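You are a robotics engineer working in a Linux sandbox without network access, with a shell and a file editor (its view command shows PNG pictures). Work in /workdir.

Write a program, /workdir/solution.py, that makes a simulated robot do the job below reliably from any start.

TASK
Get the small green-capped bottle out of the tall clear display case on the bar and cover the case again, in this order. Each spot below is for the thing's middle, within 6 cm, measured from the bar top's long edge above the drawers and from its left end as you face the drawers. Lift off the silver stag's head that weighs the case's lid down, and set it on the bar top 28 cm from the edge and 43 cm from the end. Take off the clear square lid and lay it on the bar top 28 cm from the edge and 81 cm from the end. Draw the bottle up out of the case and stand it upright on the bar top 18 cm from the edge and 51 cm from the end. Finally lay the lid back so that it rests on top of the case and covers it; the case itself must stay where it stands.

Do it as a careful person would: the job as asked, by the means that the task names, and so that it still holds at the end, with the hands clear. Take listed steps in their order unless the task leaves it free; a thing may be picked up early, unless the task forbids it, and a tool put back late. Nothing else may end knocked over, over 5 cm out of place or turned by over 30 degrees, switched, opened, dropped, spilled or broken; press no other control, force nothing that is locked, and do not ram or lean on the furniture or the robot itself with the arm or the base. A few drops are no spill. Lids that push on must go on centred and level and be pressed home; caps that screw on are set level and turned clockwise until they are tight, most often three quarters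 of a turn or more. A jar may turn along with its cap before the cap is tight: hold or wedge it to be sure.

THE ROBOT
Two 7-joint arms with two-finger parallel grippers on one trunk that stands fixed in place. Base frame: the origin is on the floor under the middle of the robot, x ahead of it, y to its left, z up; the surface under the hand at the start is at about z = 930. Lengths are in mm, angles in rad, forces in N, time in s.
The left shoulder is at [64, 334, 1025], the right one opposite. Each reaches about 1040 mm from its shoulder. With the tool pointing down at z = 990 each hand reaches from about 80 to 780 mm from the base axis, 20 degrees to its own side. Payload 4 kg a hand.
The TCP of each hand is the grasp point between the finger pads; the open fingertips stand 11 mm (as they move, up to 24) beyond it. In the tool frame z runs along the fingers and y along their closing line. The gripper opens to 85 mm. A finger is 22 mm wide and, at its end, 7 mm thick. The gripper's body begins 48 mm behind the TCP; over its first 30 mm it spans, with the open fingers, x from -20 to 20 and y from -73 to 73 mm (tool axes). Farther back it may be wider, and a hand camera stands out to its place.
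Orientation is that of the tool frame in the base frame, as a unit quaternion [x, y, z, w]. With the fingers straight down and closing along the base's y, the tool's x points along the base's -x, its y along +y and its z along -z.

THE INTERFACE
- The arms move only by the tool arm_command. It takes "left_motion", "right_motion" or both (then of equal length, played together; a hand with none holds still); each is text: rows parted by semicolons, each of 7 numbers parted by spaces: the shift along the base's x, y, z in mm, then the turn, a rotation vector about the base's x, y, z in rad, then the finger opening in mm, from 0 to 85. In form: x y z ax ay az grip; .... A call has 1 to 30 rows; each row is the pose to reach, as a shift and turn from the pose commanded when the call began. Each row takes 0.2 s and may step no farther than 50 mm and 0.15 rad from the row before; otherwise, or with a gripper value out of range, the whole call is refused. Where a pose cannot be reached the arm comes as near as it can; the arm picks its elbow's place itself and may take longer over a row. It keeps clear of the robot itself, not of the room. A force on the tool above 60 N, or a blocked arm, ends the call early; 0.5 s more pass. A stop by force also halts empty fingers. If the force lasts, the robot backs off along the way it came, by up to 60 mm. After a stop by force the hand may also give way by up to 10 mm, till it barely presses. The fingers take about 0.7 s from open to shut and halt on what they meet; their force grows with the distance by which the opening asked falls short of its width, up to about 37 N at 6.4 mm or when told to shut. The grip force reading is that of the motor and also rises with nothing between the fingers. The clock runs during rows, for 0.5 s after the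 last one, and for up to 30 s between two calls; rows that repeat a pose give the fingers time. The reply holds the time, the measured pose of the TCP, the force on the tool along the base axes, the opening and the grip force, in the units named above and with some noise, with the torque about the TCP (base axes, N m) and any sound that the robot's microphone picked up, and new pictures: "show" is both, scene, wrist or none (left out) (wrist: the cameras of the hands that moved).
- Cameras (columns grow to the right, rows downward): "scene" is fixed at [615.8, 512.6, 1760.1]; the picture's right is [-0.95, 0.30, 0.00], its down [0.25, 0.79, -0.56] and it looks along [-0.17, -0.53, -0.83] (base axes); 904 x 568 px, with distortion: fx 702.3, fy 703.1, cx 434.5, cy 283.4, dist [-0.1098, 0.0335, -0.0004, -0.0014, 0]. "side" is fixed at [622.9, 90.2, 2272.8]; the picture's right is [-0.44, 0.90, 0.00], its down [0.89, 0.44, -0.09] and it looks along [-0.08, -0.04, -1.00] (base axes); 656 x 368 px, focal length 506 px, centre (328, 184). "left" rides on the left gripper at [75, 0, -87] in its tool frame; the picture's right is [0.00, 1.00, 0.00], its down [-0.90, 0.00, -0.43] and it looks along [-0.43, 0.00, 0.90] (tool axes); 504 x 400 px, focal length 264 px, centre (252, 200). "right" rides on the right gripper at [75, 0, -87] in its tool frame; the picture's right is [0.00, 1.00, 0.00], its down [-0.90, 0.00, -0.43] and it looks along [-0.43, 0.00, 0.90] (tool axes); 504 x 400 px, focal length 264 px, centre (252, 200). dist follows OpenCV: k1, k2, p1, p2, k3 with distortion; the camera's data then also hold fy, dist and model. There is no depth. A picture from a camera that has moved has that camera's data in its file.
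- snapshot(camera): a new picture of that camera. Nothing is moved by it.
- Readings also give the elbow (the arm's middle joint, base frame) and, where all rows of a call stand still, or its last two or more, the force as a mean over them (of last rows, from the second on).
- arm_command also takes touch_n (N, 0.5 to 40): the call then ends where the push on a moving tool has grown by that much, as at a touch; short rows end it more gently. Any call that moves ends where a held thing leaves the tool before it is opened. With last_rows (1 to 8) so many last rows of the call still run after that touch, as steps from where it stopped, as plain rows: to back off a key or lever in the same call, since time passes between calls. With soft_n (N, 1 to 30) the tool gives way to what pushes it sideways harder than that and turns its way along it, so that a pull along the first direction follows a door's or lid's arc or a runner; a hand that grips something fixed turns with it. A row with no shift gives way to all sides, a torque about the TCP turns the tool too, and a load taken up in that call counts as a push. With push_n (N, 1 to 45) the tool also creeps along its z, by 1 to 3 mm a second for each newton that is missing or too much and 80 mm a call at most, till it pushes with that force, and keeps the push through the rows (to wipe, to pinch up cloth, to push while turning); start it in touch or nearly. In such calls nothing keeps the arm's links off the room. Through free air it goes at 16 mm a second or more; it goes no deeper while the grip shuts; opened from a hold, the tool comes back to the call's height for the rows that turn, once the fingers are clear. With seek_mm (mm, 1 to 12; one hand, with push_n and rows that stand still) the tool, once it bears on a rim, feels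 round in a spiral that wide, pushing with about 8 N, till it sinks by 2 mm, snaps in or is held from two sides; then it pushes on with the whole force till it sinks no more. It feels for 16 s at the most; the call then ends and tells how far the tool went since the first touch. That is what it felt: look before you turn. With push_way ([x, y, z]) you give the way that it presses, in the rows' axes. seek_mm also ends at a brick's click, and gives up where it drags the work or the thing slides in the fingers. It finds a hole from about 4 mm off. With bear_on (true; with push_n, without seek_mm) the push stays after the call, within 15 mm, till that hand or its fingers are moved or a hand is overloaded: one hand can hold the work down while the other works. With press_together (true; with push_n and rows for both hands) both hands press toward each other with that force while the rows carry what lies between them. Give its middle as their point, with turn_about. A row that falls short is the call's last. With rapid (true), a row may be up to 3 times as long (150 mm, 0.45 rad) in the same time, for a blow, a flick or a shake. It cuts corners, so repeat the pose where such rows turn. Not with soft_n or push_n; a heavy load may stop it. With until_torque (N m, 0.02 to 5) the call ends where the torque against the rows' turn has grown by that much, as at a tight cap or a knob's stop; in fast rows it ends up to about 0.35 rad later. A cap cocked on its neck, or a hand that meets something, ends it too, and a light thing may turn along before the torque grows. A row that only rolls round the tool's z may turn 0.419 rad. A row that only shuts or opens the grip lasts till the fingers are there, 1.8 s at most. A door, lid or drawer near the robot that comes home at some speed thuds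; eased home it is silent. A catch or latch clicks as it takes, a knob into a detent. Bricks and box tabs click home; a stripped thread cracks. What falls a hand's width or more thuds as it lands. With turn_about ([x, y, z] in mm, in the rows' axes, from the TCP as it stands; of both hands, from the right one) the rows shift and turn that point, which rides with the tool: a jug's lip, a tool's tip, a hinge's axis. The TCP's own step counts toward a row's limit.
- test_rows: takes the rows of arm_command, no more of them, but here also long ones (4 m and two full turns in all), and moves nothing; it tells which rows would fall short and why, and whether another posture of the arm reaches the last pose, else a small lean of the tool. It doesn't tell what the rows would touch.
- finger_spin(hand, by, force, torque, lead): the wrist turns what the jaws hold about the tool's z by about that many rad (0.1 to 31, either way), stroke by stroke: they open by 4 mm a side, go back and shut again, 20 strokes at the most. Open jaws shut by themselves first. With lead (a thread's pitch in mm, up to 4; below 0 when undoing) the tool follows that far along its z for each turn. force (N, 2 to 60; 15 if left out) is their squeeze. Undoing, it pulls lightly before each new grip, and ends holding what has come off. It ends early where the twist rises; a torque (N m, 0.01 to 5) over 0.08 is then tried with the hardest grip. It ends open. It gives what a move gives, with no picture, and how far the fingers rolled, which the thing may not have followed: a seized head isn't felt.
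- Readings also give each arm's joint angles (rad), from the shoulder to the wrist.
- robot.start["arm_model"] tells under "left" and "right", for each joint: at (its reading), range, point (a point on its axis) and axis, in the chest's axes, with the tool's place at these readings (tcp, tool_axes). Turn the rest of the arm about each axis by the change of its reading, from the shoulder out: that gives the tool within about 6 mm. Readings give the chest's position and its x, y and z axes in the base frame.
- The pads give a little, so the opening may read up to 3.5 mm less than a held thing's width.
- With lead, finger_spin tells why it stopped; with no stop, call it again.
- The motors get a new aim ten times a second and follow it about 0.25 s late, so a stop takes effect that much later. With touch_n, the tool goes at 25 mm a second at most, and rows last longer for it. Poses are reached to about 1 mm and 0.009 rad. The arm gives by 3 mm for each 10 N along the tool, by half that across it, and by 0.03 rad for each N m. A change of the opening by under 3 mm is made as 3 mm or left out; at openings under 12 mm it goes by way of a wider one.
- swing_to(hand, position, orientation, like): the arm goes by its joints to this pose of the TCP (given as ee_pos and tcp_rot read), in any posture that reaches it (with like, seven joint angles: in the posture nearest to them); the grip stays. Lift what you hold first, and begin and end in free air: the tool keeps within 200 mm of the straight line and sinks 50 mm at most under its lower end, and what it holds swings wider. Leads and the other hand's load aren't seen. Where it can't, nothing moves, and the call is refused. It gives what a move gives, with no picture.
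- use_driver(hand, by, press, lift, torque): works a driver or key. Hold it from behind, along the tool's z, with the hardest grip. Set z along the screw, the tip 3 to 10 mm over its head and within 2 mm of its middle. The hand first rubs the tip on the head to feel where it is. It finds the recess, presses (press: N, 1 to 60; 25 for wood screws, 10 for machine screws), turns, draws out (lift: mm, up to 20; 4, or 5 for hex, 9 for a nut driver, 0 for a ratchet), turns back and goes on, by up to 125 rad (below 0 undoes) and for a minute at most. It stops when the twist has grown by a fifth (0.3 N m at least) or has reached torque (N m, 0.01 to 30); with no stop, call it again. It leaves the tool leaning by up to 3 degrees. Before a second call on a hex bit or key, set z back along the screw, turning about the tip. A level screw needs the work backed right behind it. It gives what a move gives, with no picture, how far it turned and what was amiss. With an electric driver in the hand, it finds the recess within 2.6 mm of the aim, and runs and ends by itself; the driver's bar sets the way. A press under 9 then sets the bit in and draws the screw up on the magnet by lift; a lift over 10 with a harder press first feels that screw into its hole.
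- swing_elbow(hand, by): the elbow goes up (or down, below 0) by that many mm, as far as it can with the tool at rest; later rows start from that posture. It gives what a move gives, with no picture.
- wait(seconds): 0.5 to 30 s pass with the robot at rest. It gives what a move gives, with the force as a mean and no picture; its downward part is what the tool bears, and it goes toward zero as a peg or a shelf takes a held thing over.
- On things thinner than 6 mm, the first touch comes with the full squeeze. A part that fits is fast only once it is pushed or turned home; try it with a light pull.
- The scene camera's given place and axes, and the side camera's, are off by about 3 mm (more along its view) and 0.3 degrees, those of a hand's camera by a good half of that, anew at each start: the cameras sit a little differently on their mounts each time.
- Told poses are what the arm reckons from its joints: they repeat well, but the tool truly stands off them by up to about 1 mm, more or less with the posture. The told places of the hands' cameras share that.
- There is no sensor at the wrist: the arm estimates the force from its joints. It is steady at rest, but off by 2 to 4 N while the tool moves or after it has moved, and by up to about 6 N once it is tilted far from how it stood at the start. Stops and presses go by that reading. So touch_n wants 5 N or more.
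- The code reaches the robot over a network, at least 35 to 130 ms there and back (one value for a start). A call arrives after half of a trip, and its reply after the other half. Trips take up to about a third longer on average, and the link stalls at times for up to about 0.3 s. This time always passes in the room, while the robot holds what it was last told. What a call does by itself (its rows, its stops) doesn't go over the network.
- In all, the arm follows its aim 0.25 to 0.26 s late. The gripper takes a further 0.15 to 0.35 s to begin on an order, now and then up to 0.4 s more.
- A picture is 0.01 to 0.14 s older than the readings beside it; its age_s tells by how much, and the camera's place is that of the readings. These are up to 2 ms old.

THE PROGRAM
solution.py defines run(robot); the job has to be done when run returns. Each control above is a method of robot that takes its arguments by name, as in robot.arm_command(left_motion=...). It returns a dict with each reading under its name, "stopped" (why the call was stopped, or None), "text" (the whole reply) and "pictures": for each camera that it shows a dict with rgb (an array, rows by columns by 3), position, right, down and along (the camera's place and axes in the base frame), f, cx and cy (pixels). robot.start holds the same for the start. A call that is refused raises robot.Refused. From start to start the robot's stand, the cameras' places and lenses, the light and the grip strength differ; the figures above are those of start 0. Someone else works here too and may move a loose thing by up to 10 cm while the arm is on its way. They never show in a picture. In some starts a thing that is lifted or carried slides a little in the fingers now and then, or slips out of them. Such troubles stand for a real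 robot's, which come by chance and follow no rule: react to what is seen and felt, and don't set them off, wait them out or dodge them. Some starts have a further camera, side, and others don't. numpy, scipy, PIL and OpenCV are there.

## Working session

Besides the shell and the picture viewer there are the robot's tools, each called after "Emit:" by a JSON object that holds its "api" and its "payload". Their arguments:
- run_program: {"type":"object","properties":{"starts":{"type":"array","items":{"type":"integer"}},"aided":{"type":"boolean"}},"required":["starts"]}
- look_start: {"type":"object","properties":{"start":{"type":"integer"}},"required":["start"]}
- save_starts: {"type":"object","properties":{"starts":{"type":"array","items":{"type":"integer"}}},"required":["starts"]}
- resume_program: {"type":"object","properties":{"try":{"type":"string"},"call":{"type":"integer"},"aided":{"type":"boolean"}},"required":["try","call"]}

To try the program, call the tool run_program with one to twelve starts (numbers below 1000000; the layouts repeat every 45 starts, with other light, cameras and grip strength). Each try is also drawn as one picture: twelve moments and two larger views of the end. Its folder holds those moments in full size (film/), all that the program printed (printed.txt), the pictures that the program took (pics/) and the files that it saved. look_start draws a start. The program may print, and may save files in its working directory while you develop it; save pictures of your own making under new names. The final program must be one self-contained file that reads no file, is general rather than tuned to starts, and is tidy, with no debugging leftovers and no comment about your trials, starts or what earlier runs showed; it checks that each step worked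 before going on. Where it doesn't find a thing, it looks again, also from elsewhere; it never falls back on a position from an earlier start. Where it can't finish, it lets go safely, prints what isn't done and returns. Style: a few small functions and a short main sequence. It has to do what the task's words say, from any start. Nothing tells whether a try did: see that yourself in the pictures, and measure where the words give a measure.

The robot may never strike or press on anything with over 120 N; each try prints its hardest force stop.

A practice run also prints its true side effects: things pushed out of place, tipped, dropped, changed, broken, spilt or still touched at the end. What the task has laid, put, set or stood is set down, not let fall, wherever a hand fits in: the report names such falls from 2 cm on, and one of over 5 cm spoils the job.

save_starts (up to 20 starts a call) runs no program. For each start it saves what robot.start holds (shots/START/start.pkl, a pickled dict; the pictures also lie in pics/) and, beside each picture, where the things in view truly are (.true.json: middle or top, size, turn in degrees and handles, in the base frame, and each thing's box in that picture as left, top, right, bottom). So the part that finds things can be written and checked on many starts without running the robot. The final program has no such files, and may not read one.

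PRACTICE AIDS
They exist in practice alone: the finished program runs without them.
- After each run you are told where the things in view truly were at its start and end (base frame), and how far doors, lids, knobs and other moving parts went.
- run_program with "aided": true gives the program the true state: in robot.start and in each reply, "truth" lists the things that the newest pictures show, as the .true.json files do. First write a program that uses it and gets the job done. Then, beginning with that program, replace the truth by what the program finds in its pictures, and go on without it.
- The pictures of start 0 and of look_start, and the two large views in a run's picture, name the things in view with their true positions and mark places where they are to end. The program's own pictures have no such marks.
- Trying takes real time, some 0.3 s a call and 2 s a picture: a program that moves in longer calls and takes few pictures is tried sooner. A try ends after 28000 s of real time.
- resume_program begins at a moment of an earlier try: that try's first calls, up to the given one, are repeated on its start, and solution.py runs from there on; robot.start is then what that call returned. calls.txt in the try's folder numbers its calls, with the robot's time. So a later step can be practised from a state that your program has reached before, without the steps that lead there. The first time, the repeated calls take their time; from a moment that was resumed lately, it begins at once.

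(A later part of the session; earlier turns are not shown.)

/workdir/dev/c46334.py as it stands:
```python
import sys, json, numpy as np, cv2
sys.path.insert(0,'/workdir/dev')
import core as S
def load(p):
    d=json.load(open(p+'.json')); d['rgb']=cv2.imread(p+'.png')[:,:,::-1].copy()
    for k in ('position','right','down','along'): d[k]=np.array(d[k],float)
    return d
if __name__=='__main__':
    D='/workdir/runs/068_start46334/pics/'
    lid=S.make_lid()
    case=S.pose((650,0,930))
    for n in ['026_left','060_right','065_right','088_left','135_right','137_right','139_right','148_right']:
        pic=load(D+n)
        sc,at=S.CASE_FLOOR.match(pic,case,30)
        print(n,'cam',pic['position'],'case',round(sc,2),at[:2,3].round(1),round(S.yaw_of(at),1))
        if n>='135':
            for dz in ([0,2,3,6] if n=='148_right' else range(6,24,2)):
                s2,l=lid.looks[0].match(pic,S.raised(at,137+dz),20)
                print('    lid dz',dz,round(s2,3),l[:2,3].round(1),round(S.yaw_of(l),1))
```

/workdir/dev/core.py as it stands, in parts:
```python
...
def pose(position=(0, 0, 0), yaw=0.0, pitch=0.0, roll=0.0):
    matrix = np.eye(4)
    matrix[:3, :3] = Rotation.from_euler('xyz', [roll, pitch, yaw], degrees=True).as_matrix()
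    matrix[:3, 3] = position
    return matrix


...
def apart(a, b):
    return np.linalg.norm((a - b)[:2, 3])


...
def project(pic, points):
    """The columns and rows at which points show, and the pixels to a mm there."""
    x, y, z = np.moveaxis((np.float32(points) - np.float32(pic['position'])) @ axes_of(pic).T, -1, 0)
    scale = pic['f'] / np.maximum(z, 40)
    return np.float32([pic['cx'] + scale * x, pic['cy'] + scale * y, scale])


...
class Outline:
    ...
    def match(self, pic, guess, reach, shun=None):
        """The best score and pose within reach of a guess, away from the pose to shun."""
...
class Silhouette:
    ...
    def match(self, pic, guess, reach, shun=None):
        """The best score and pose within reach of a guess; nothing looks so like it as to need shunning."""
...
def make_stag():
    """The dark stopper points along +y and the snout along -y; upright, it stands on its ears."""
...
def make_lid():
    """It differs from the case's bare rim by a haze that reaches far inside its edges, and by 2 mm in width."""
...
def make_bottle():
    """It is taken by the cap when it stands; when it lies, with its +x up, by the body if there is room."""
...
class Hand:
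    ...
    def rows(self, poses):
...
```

```bash
cd /workdir; cp dev/core_v7.py solution.py; cat > dev/leanchk.py <<'EOF'
import sys,glob,pickle,numpy as np,random,cv2
cv2.setNumThreads(1)
sys.path.insert(0,'/workdir/dev')
import core as S
from multiprocessing import Pool
stag=S.make_stag()
def one(f):
    try: data=pickle.load(open(f,'rb'))
    except Exception: return []
    rnd=random.Random(f); rows=[]; near=[]; far=[]
    for d in data:
        if not isinstance(d,dict) or not isinstance(d.get('truth'),dict) or 'label' not in d: continue
        st=d['truth'].get('stag head pourer'); pic=d['pic']
        if not st: continue
        u,v,s=S.project(pic,st['centre'])
        if 'stag' in d['label'] and st['centre'][2]<1000 and 120<u<380 and 80<v<290: near.append((d,st))
        if pic['position'][2]>1250: far.append((d,st))
    for d,st in rnd.sample(near,min(3,len(near))):
        g=S.pose((*st['centre'][:2],930)); sc=[l.match(d['pic'],g,40)[0] for l in stag.looks]
        rows.append(('near',f,max(sc[:8]),max(sc[8:]),st['tilt']))
    for d,st in rnd.sample(far,min(1,len(far))):
        p=d['pic']; c=np.array(p['position'])+np.array(p['along'])*(930-p['position'][2])/p['along'][2]
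        c[0]+=60
        if np.hypot(*(c[:2]-st['centre'][:2]))<230 and st['centre'][2]<1000: continue
        fs=[l.match(p,S.pose(c),135) for l in stag.looks]
        rows.append(('far',f,max(s for s,_ in fs[:8]),max(s for s,_ in fs[8:]),0))
    return rows
if __name__=='__main__':
    fs=sorted(glob.glob('/workdir/runs/*/data.pkl'))[-90:]
    with Pool(2) as p: rows=sum(p.map(one,fs,1),[])
    for kind in('near','far'):
        A=np.array([r[2:] for r in rows if r[0]==kind]); print(kind,len(A),'free',np.percentile(A[:,0],[0,5,50,95,100]).round(2),'leaning',np.percentile(A[:,1],[0,5,50,95,100]).round(2))
    print([(r[1].split('/')[3],round(r[2],2),round(r[3],2),r[4]) for r in rows if r[0]=='near' and r[3]>r[2]-0.02])
EOF
time OMP_NUM_THREADS=1 timeout 570 python dev/leanchk.py
```

```text
near 159 free [0.27 0.55 0.65 0.75 0.79] leaning [0.2  0.22 0.26 0.42 0.57]
far 62 free [0.36 0.37 0.4  0.45 0.52] leaning [0.29 0.31 0.37 0.46 0.47]
[('051_start10536', 0.27, 0.35, 70), ('073_start0', 0.42, 0.57, 26)]
real	4m29.093s
user	8m38.390s
sys	0m2.361s
```

```bash
cd /workdir; cp dev/core.py dev/core_v8.py; cp dev/core.py solution.py; diff dev/core_v7.py solution.py; python -m pyflakes solution.py 2>/dev/null; awk 'length>120' solution.py; md5sum solution.py
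```

```text
310c310,311
<         (37, 0, 110), (36.5, 0, -110), (55, 0, 180))]
---
>         (37, 0, 110), (36.5, 0, -110), (55, 0, 180),
>         (13, 35, -15), (13, -35, -15), (10, 35, 20), (10, -35, 20))]    # the last four lean on a wall of the case
587a589,590
>             if thing is self.lid and aloft(thing.spot):
>                 self.notice_seat(pic)
589a593,605
>     def notice_seat(self, pic):
>         """Measures the lid as if it rode on the rim, whose edges can else pass for its own; in line, it has sunk in."""
>         _, self.lid.spot = self.lid.look.match(pic, raised(self.lid.spot, RIM - LID_SEAT), 10)
>         if self.covered():
>             self.lid.spot = raised(self.lid.spot, LID_SEAT - RIM)
> 
>     def twist(self):
>         return abs(wrap(yaw_of(self.lid.spot) - yaw_of(self.case), 90))
> 
>     def covered(self):
>         """Whether the lid's edges are in line with the case's all round."""
>         return apart(self.lid.spot, self.case) + 37 * np.radians(self.twist()) < 2.8
> 
613,614c629,630
<         """The height of the surface that the fingers meet beside the thing."""
<         return thing.spot[2, 3] if thing is self.stag else TOP
---
>         """The height that the fingertips keep above; below the rim they would pinch the case with a twisted lid."""
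>         return thing.spot[2, 3] if thing is self.stag or (thing is self.lid and self.twist() > 3) else TOP
772,774d787
< 
<     def covered(self):
<         return apart(self.lid.spot, self.case) < 2.5 and abs(wrap(yaw_of(self.lid.spot) - yaw_of(self.case), 90)) < 3
1a6f89925637ec1301240ffbb0930b84  solution.py
```

Emit:
{"api": "run_program", "payload": {"starts": [14502,25613,36724,47835,58946,160057,271168,382279,493380,504491,615502,726613]}}

```text
start 14502: the program ran to its end; ended at 201 s after 125 calls; force stops 0; side effects: none; picture: runs/074_start14502/film.png
truly, at the start (base frame, mm): stag head pourer middle [602.0, -51.0, 1099.0], turned 0.0 degrees; bar top top [697.0, -50.0, 930.0], turned -90.0 degrees; display case lid middle [600.0, -50.0, 1070.0], turned 0.0 degrees; clear display case middle [600.0, -50.0, 1000.0], turned 0.0 degrees
truly, at the end (base frame, mm): stag head pourer middle [599.0, 130.0, 956.0], turned -1.0 degrees; bar top top [697.0, -50.0, 930.0], turned -90.0 degrees; display case lid middle [599.0, -48.0, 1070.0], turned 1.0 degrees; green-capped bottle middle [499.0, 50.0, 976.0], turned -90.0 degrees; clear display case middle [599.0, -49.0, 1000.0], turned 1.0 degrees; green bottle cap middle [499.0, 50.0, 1023.0], turned -90.0 degrees
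truly, parts that move: right bar cupboard drawer slides from 0 (shut) to 455 (open) mm: 0 at the start, 0 to 0 on the way, 0 at the end; top left bar cupboard drawer slides from 0 (shut) to 455 (open) mm: 0 at the start, 0 to 0 on the way, 0 at the end; second left bar cupboard drawer slides from 0 (shut) to 455 (open) mm: 0 at the start, 0 to 0 on the way, 0 at the end; atomiser button slides from 0 (shut) to 4 (open) mm: -0 at the start, -0 to -0 on the way, -0 at the end; gift box lid turns from 0 (shut) to 170 (open) degrees: -0 at the start, -0 to -0 on the way, -0 at the end

start 25613: the program ran to its end; ended at 190 s after 140 calls; force stops 0; side effects: none; picture: runs/074_start25613/film.png
truly, at the start (base frame, mm): stag head pourer middle [552.0, -1.0, 1099.0], turned 0.0 degrees; bar top top [647.0, 0.0, 930.0], turned -90.0 degrees; display case lid middle [550.0, 0.0, 1070.0], turned 0.0 degrees; clear display case middle [550.0, 0.0, 1000.0], turned 0.0 degrees
truly, at the end (base frame, mm): stag head pourer middle [553.0, 182.0, 956.0], turned -2.0 degrees; bar top top [647.0, 0.0, 930.0], turned -90.0 degrees; display case lid middle [551.0, 2.0, 1070.0], turned 0.0 degrees; green-capped bottle middle [451.0, 102.0, 976.0], turned -89.0 degrees; clear display case middle [550.0, 1.0, 1000.0], turned 0.0 degrees; green bottle cap middle [451.0, 102.0, 1023.0], turned -89.0 degrees
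lid: it is not where it was

start 36724: the program ran to its end; ended at 356 s after 231 calls; force stops 0; side effects: none; picture: runs/074_start36724/film.png
truly, at the start (base frame, mm): stag head pourer middle [652.0, -1.0, 1099.0], turned 0.0 degrees; bar top top [747.0, 0.0, 930.0], turned -90.0 degrees; display case lid middle [650.0, 0.0, 1070.0], turned 0.0 degrees; clear display case middle [650.0, 0.0, 1000.0], turned 0.0 degrees
truly, at the end (base frame, mm): stag head pourer middle [649.0, 180.0, 956.0], turned -68.0 degrees; bar top top [747.0, 0.0, 930.0], turned -90.0 degrees; display case lid middle [654.0, -1.0, 1070.0], turned -1.0 degrees; green-capped bottle middle [552.0, 102.0, 976.0], turned -90.0 degrees; clear display case middle [655.0, 0.0, 1000.0], turned -1.0 degrees; green bottle cap middle [552.0, 102.0, 1023.0], turned -90.0 degrees
truly, parts that move: top left bar cupboard drawer slides from 0 (shut) to 455 (open) mm: 0 at the start, 0 to 0 on the way, 0 at the end; second left bar cupboard drawer slides from 0 (shut) to 455 (open) mm: 0 at the start, 0 to 0 on the way, 0 at the end; right bar cupboard drawer slides from 0 (shut) to 455 (open) mm: 0 at the start, 0 to 0 on the way, 0 at the end; gift box lid turns from 0 (shut) to 170 (open) degrees: -0 at the start, -0 to -0 on the way, -0 at the end
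stag's head: it slipped out of the fingers
stag's head: it slipped out of the fingers
stag's head: it slipped out of the fingers
bottle: it slipped out of the fingers

start 47835: the program ran to its end; ended at 188 s after 126 calls; force stops 0; side effects: none; picture: runs/074_start47835/film.png
truly, at the start (base frame, mm): stag head pourer middle [652.0, 49.0, 1099.0], turned 0.0 degrees; bar top top [748.0, 50.0, 930.0], turned -90.0 degrees; display case lid middle [650.0, 50.0, 1070.0], turned 0.0 degrees; clear display case middle [650.0, 50.0, 1000.0], turned 0.0 degrees
truly, at the end (base frame, mm): stag head pourer middle [651.0, 228.0, 956.0], turned 3.0 degrees; bar top top [748.0, 50.0, 930.0], turned -90.0 degrees; display case lid middle [649.0, 49.0, 1070.0], turned 0.0 degrees; green-capped bottle middle [553.0, 151.0, 976.0], turned -90.0 degrees; clear display case middle [650.0, 50.0, 1000.0], turned 0.0 degrees; green bottle cap middle [553.0, 151.0, 1023.0], turned -90.0 degrees
truly, parts that move: top left bar cupboard drawer slides from 0 (shut) to 455 (open) mm: 0 at the start, 0 to 0 on the way, 0 at the end; second left bar cupboard drawer slides from 0 (shut) to 455 (open) mm: 0 at the start, 0 to 0 on the way, 0 at the end; gift box lid turns from 0 (shut) to 170 (open) degrees: -0 at the start, -0 to -0 on the way, -0 at the end

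start 58946: the program ran to its end; ended at 227 s after 150 calls; force stops 0; side effects: none; picture: runs/074_start58946/film.png
truly, at the start (base frame, mm): stag head pourer middle [652.0, -1.0, 1099.0], turned 0.0 degrees; bar top top [747.0, 0.0, 930.0], turned -90.0 degrees; display case lid middle [650.0, 0.0, 1070.0], turned 0.0 degrees; clear display case middle [650.0, 0.0, 1000.0], turned 0.0 degrees
truly, at the end (base frame, mm): stag head pourer middle [652.0, 180.0, 956.0], turned 1.0 degrees; bar top top [747.0, 0.0, 930.0], turned -90.0 degrees; display case lid middle [650.0, -2.0, 1070.0], turned -1.0 degrees; green-capped bottle middle [550.0, 100.0, 976.0], turned -90.0 degrees; clear display case middle [650.0, -1.0, 1000.0], turned 0.0 degrees; green bottle cap middle [550.0, 100.0, 1023.0], turned -90.0 degrees
truly, parts that move: top left bar cupboard drawer slides from 0 (shut) to 455 (open) mm: 0 at the start, 0 to 0 on the way, 0 at the end; second left bar cupboard drawer slides from 0 (shut) to 455 (open) mm: 0 at the start, 0 to 0 on the way, 0 at the end; gift box lid turns from 0 (shut) to 170 (open) degrees: -0 at the start, -0 to -0 on the way, -0 at the end
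lid: the fingers did not get hold of it

start 160057: the program ran to its end; ended at 203 s after 133 calls; force stops 0; side effects: none; picture: runs/074_start160057/film.png
truly, at the start (base frame, mm): stag head pourer middle [552.0, -1.0, 1099.0], turned 0.0 degrees; bar top top [647.0, 0.0, 930.0], turned -90.0 degrees; display case lid middle [550.0, 0.0, 1070.0], turned 0.0 degrees; clear display case middle [550.0, 0.0, 1000.0], turned 0.0 degrees
truly, at the end (base frame, mm): stag head pourer middle [549.0, 180.0, 956.0], turned 1.0 degrees; bar top top [647.0, 0.0, 930.0], turned -90.0 degrees; display case lid middle [552.0, 3.0, 1070.0], turned -1.0 degrees; green-capped bottle middle [448.0, 101.0, 976.0], turned -90.0 degrees; clear display case middle [552.0, 3.0, 1000.0], turned 0.0 degrees; green bottle cap middle [448.0, 101.0, 1023.0], turned -90.0 degrees
truly, parts that move: atomiser button slides from 0 (shut) to 4 (open) mm: -0 at the start, -0 to -0 on the way, -0 at the end

start 271168: the program ran to its end; ended at 187 s after 128 calls; force stops 0; side effects: none; picture: runs/074_start271168/film.png
truly, at the start (base frame, mm): stag head pourer middle [652.0, -1.0, 1099.0], turned 0.0 degrees; bar top top [747.0, 0.0, 930.0], turned -90.0 degrees; display case lid middle [650.0, 0.0, 1070.0], turned 0.0 degrees; clear display case middle [650.0, 0.0, 1000.0], turned 0.0 degrees
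truly, at the end (base frame, mm): stag head pourer middle [653.0, 179.0, 956.0], turned 2.0 degrees; bar top top [747.0, 0.0, 930.0], turned -90.0 degrees; display case lid middle [650.0, 0.0, 1070.0], turned 0.0 degrees; green-capped bottle middle [553.0, 101.0, 976.0], turned -90.0 degrees; clear display case middle [650.0, 0.0, 1000.0], turned 0.0 degrees; green bottle cap middle [553.0, 101.0, 1023.0], turned -90.0 degrees
truly, parts that move: top left bar cupboard drawer slides from 0 (shut) to 455 (open) mm: 0 at the start, 0 to 0 on the way, 0 at the end; second left bar cupboard drawer slides from 0 (shut) to 455 (open) mm: 0 at the start, 0 to 0 on the way, 0 at the end; gift box lid turns from 0 (shut) to 170 (open) degrees: -0 at the start, -0 to -0 on the way, -0 at the end

start 382279: the program ran to its end; ended at 229 s after 147 calls; force stops 0; side effects: none; picture: runs/074_start382279/film.png
truly, at the start (base frame, mm): stag head pourer middle [652.0, -1.0, 1099.0], turned 0.0 degrees; bar top top [747.0, 0.0, 930.0], turned -90.0 degrees; display case lid middle [650.0, 0.0, 1070.0], turned 0.0 degrees; clear display case middle [650.0, 0.0, 1000.0], turned 0.0 degrees
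truly, at the end (base frame, mm): stag head pourer middle [654.0, 183.0, 956.0], turned -1.0 degrees; bar top top [747.0, 0.0, 930.0], turned -90.0 degrees; display case lid middle [650.0, 1.0, 1070.0], turned 1.0 degrees; green-capped bottle middle [554.0, 102.0, 976.0], turned -89.0 degrees; clear display case middle [650.0, 1.0, 1000.0], turned 1.0 degrees; green bottle cap middle [554.0, 102.0, 1023.0], turned -89.0 degrees
truly, parts that move: top left bar cupboard drawer slides from 0 (shut) to 455 (open) mm: 0 at the start, 0 to 0 on the way, 0 at the end; second left bar cupboard drawer slides from 0 (shut) to 455 (open) mm: 0 at the start, 0 to 0 on the way, 0 at the end; gift box lid turns from 0 (shut) to 170 (open) degrees: -0 at the start, -0 to -0 on the way, -0 at the end
lid: it slipped out of the fingers

start 493380: the program ran to its end; ended at 185 s after 126 calls; force stops 0; side effects: none; picture: runs/074_start493380/film.png
truly, at the start (base frame, mm): stag head pourer middle [652.0, 49.0, 1099.0], turned 0.0 degrees; bar top top [748.0, 50.0, 930.0], turned -90.0 degrees; display case lid middle [650.0, 50.0, 1070.0], turned 0.0 degrees; clear display case middle [650.0, 50.0, 1000.0], turned 0.0 degrees
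truly, at the end (base frame, mm): stag head pourer middle [652.0, 233.0, 956.0], turned 3.0 degrees; bar top top [748.0, 50.0, 930.0], turned -90.0 degrees; display case lid middle [650.0, 50.0, 1070.0], turned 0.0 degrees; green-capped bottle middle [554.0, 152.0, 976.0], turned -90.0 degrees; clear display case middle [650.0, 50.0, 1000.0], turned 0.0 degrees; green bottle cap middle [554.0, 152.0, 1023.0], turned -90.0 degrees
truly, parts that move: top left bar cupboard drawer slides from 0 (shut) to 455 (open) mm: 0 at the start, 0 to 0 on the way, 0 at the end; second left bar cupboard drawer slides from 0 (shut) to 455 (open) mm: 0 at the start, 0 to 0 on the way, 0 at the end; gift box lid turns from 0 (shut) to 170 (open) degrees: -0 at the start, -0 to -0 on the way, -0 at the end

start 504491: the program ran to its end; ended at 214 s after 143 calls; force stops 0; side effects: none; picture: runs/074_start504491/film.png
truly, at the start (base frame, mm): stag head pourer middle [652.0, -1.0, 1099.0], turned 0.0 degrees; bar top top [747.0, 0.0, 930.0], turned -90.0 degrees; display case lid middle [650.0, 0.0, 1070.0], turned 0.0 degrees; clear display case middle [650.0, 0.0, 1000.0], turned 0.0 degrees
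truly, at the end (base frame, mm): stag head pourer middle [655.0, 182.0, 956.0], turned 0.0 degrees; bar top top [747.0, 0.0, 930.0], turned -90.0 degrees; display case lid middle [650.0, 1.0, 1070.0], turned -1.0 degrees; green-capped bottle middle [554.0, 103.0, 976.0], turned -90.0 degrees; clear display case middle [650.0, 1.0, 1000.0], turned -1.0 degrees; green bottle cap middle [554.0, 103.0, 1023.0], turned -90.0 degrees
truly, parts that move: top left bar cupboard drawer slides from 0 (shut) to 455 (open) mm: 0 at the start, 0 to 0 on the way, 0 at the end; second left bar cupboard drawer slides from 0 (shut) to 455 (open) mm: 0 at the start, 0 to 0 on the way, 0 at the end; gift box lid turns from 0 (shut) to 170 (open) degrees: -0 at the start, -0 to -0 on the way, -0 at the end
lid: it is not where it was

start 615502: the program ran to its end; ended at 231 s after 150 calls; force stops 0; side effects: none; picture: runs/074_start615502/film.png
truly, at the start (base frame, mm): stag head pourer middle [552.0, -1.0, 1099.0], turned 0.0 degrees; bar top top [647.0, 0.0, 930.0], turned -90.0 degrees; display case lid middle [550.0, 0.0, 1070.0], turned 0.0 degrees; clear display case middle [550.0, 0.0, 1000.0], turned 0.0 degrees
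truly, at the end (base frame, mm): stag head pourer middle [552.0, 180.0, 956.0], turned -1.0 degrees; bar top top [647.0, 0.0, 930.0], turned -90.0 degrees; display case lid middle [552.0, 2.0, 1070.0], turned 0.0 degrees; green-capped bottle middle [454.0, 102.0, 976.0], turned -90.0 degrees; clear display case middle [551.0, 2.0, 1000.0], turned 0.0 degrees; green bottle cap middle [454.0, 102.0, 1023.0], turned -90.0 degrees; hip flask cap middle [772.0, -443.0, 1022.0], turned -102.0 degrees; round hip flask middle [772.0, -443.0, 977.0], turned -102.0 degrees
truly, parts that move: gift box lid turns from 0 (shut) to 170 (open) degrees: -0 at the start, -0 to -0 on the way, -0 at the end
lid: it slipped out of the fingers

start 726613: the program ran to its end; ended at 206 s after 134 calls; force stops 0; side effects: none; picture: runs/074_start726613/film.png
truly, at the start (base frame, mm): stag head pourer middle [652.0, -1.0, 1099.0], turned 0.0 degrees; bar top top [747.0, 0.0, 930.0], turned -90.0 degrees; display case lid middle [650.0, 0.0, 1070.0], turned 0.0 degrees; clear display case middle [650.0, 0.0, 1000.0], turned 0.0 degrees
truly, at the end (base frame, mm): stag head pourer middle [652.0, 183.0, 956.0], turned 0.0 degrees; bar top top [747.0, 0.0, 930.0], turned -90.0 degrees; display case lid middle [651.0, 2.0, 1070.0], turned 0.0 degrees; green-capped bottle middle [551.0, 103.0, 976.0], turned -90.0 degrees; clear display case middle [651.0, 2.0, 1000.0], turned 0.0 degrees; green bottle cap middle [551.0, 103.0, 1023.0], turned -90.0 degrees
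truly, parts that move: top left bar cupboard drawer slides from 0 (shut) to 455 (open) mm: 0 at the start, 0 to 0 on the way, 0 at the end; second left bar cupboard drawer slides from 0 (shut) to 455 (open) mm: 0 at the start, 0 to 0 on the way, 0 at the end; gift box lid turns from 0 (shut) to 170 (open) degrees: -0 at the start, -0 to -0 on the way, -0 at the end
```

```bash
cd /workdir; cat > dev/midcheck.py <<'EOF'
import sys,glob,numpy as np
sys.path.insert(0,'/workdir/dev')
import core as S
from c46334 import load
np.set_printoptions(precision=0,suppress=True,linewidth=200)
CASE={14502:(600,-50),25613:(550,0),36724:(650,0),47835:(650,50),58946:(650,0),160057:(550,0),271168:(650,0),382279:(650,0),493380:(650,50),504491:(650,0),615502:(550,0),726613:(650,0)}
lid=S.make_lid().looks[0]; cap=S.make_bottle().looks[0]
for st,c in CASE.items():
    goal=S.pose((c[0]-3,c[1]-180,930)); out=[]
    for n in sorted(p[:-4] for p in glob.glob('/workdir/runs/074_start%d/pics/*.png'%st) if '000_' not in p):
        pic=load(n); k=n.split('/')[-1][:3]
        if S.apart(S.pose(pic['position']),goal)<130 and pic['position'][2]<1200:
            s,at=lid.match(pic,goal,130,S.pose((*c,930)))
            if s>0.68: out.append('%s lid%s'%(k,(at-goal)[:2,3]))
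        elif S.apart(S.pose(pic['position']),S.pose((c[0]-102,c[1]+120,930)))<60:
            s,at=cap.match(pic,S.pose((c[0]-102,c[1]+120,930)),40)
            if s>0.7: out.append('%s bottle-on-bar'%k)
    print(st,' | '.join(out))
EOF
python dev/midcheck.py
```

```text
14502 082 lid[ -1. -17.] | 112 bottle-on-bar | 118 lid[ -1. -17.] | 122 lid[ -1. -17.] | 150 bottle-on-bar
25613 082 lid[  7. -17.] | 112 bottle-on-bar | 118 lid[  7. -17.] | 122 lid[ 51. -74.] | 126 lid[ 60. -84.] | 133 lid[ 60. -85.] | 137 lid[ 60. -85.]
36724 157 lid[  4. -19.] | 227 bottle-on-bar | 232 lid[  4. -19.] | 236 lid[  4. -19.] | 266 bottle-on-bar
47835 082 lid[  3. -21.] | 112 bottle-on-bar | 118 lid[  4. -21.] | 122 lid[  3. -21.] | 149 bottle-on-bar
58946 082 lid[  2. -19.] | 112 bottle-on-bar | 118 lid[  2. -19.] | 122 lid[  1. -20.] | 135 lid[ 44. -81.] | 141 lid[ 44. -81.] | 145 lid[ 44. -81.] | 176 bottle-on-bar
160057 082 lid[ -1. -19.] | 112 bottle-on-bar | 118 lid[ -1. -19.] | 122 lid[ -1. -19.] | 157 bottle-on-bar
271168 082 lid[  7. -23.] | 112 bottle-on-bar | 118 lid[  7. -23.] | 122 lid[  7. -23.] | 152 bottle-on-bar
382279 082 lid[  7. -18.] | 112 bottle-on-bar | 118 lid[  7. -18.] | 122 lid[  7. -18.] | 141 lid[  8. -18.] | 145 lid[  7. -19.]
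493380 083 lid[  6. -21.] | 113 bottle-on-bar | 119 lid[  6. -21.] | 123 lid[  7. -21.]
504491 082 lid[  9. -18.] | 112 bottle-on-bar | 118 lid[  9. -18.] | 122 lid[ 44. -80.] | 126 lid[ 53. -96.] | 133 lid[ 53. -98.] | 137 lid[ 54. -98.]
615502 083 lid[  7. -16.] | 113 bottle-on-bar | 119 lid[  7. -17.] | 123 lid[  7. -17.] | 143 lid[ 5. 30.] | 147 lid[ 5. 30.]
726613 082 lid[  6. -16.] | 112 bottle-on-bar | 117 lid[  6. -16.] | 122 lid[  6. -16.]
```

View /workdir/runs/074_start36724/film.png

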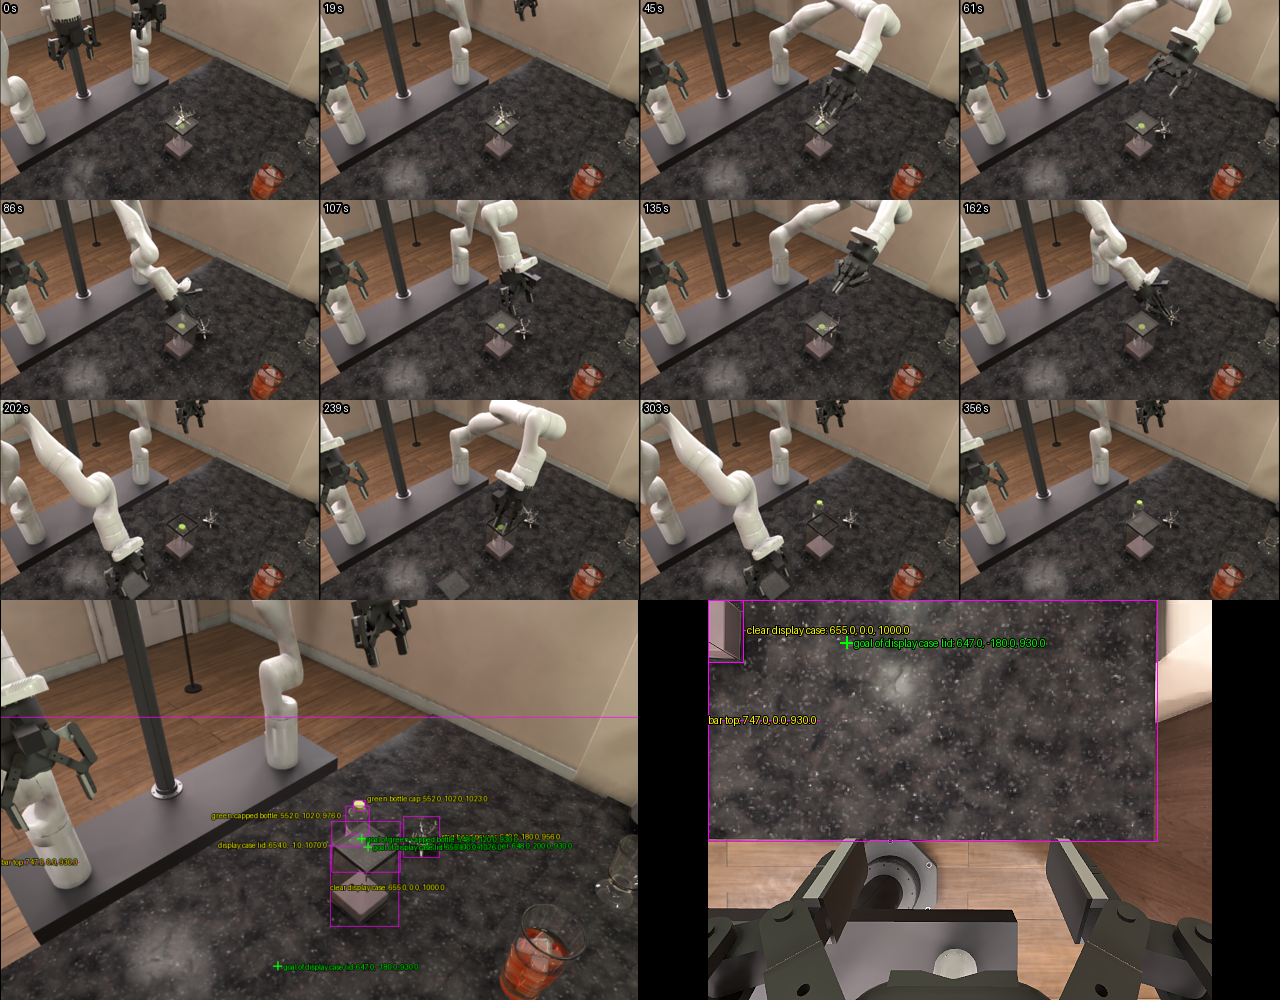

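```bash
cd /workdir; md5sum solution.py dev/core_v8.py runs/074_start14502/solution.py; grep -nE "open\(|pickle|truth|import " solution.py; grep -c "print(" solution.py
```

```text
1a6f89925637ec1301240ffbb0930b84  solution.py
1a6f89925637ec1301240ffbb0930b84  dev/core_v8.py
1a6f89925637ec1301240ffbb0930b84  runs/074_start14502/solution.py
8:from contextlib import suppress
9:from dataclasses import dataclass, field
10:from itertools import product
12:import cv2
13:import numpy as np
14:from scipy.spatial import cKDTree
15:from scipy.spatial.transform import Rotation
2
```

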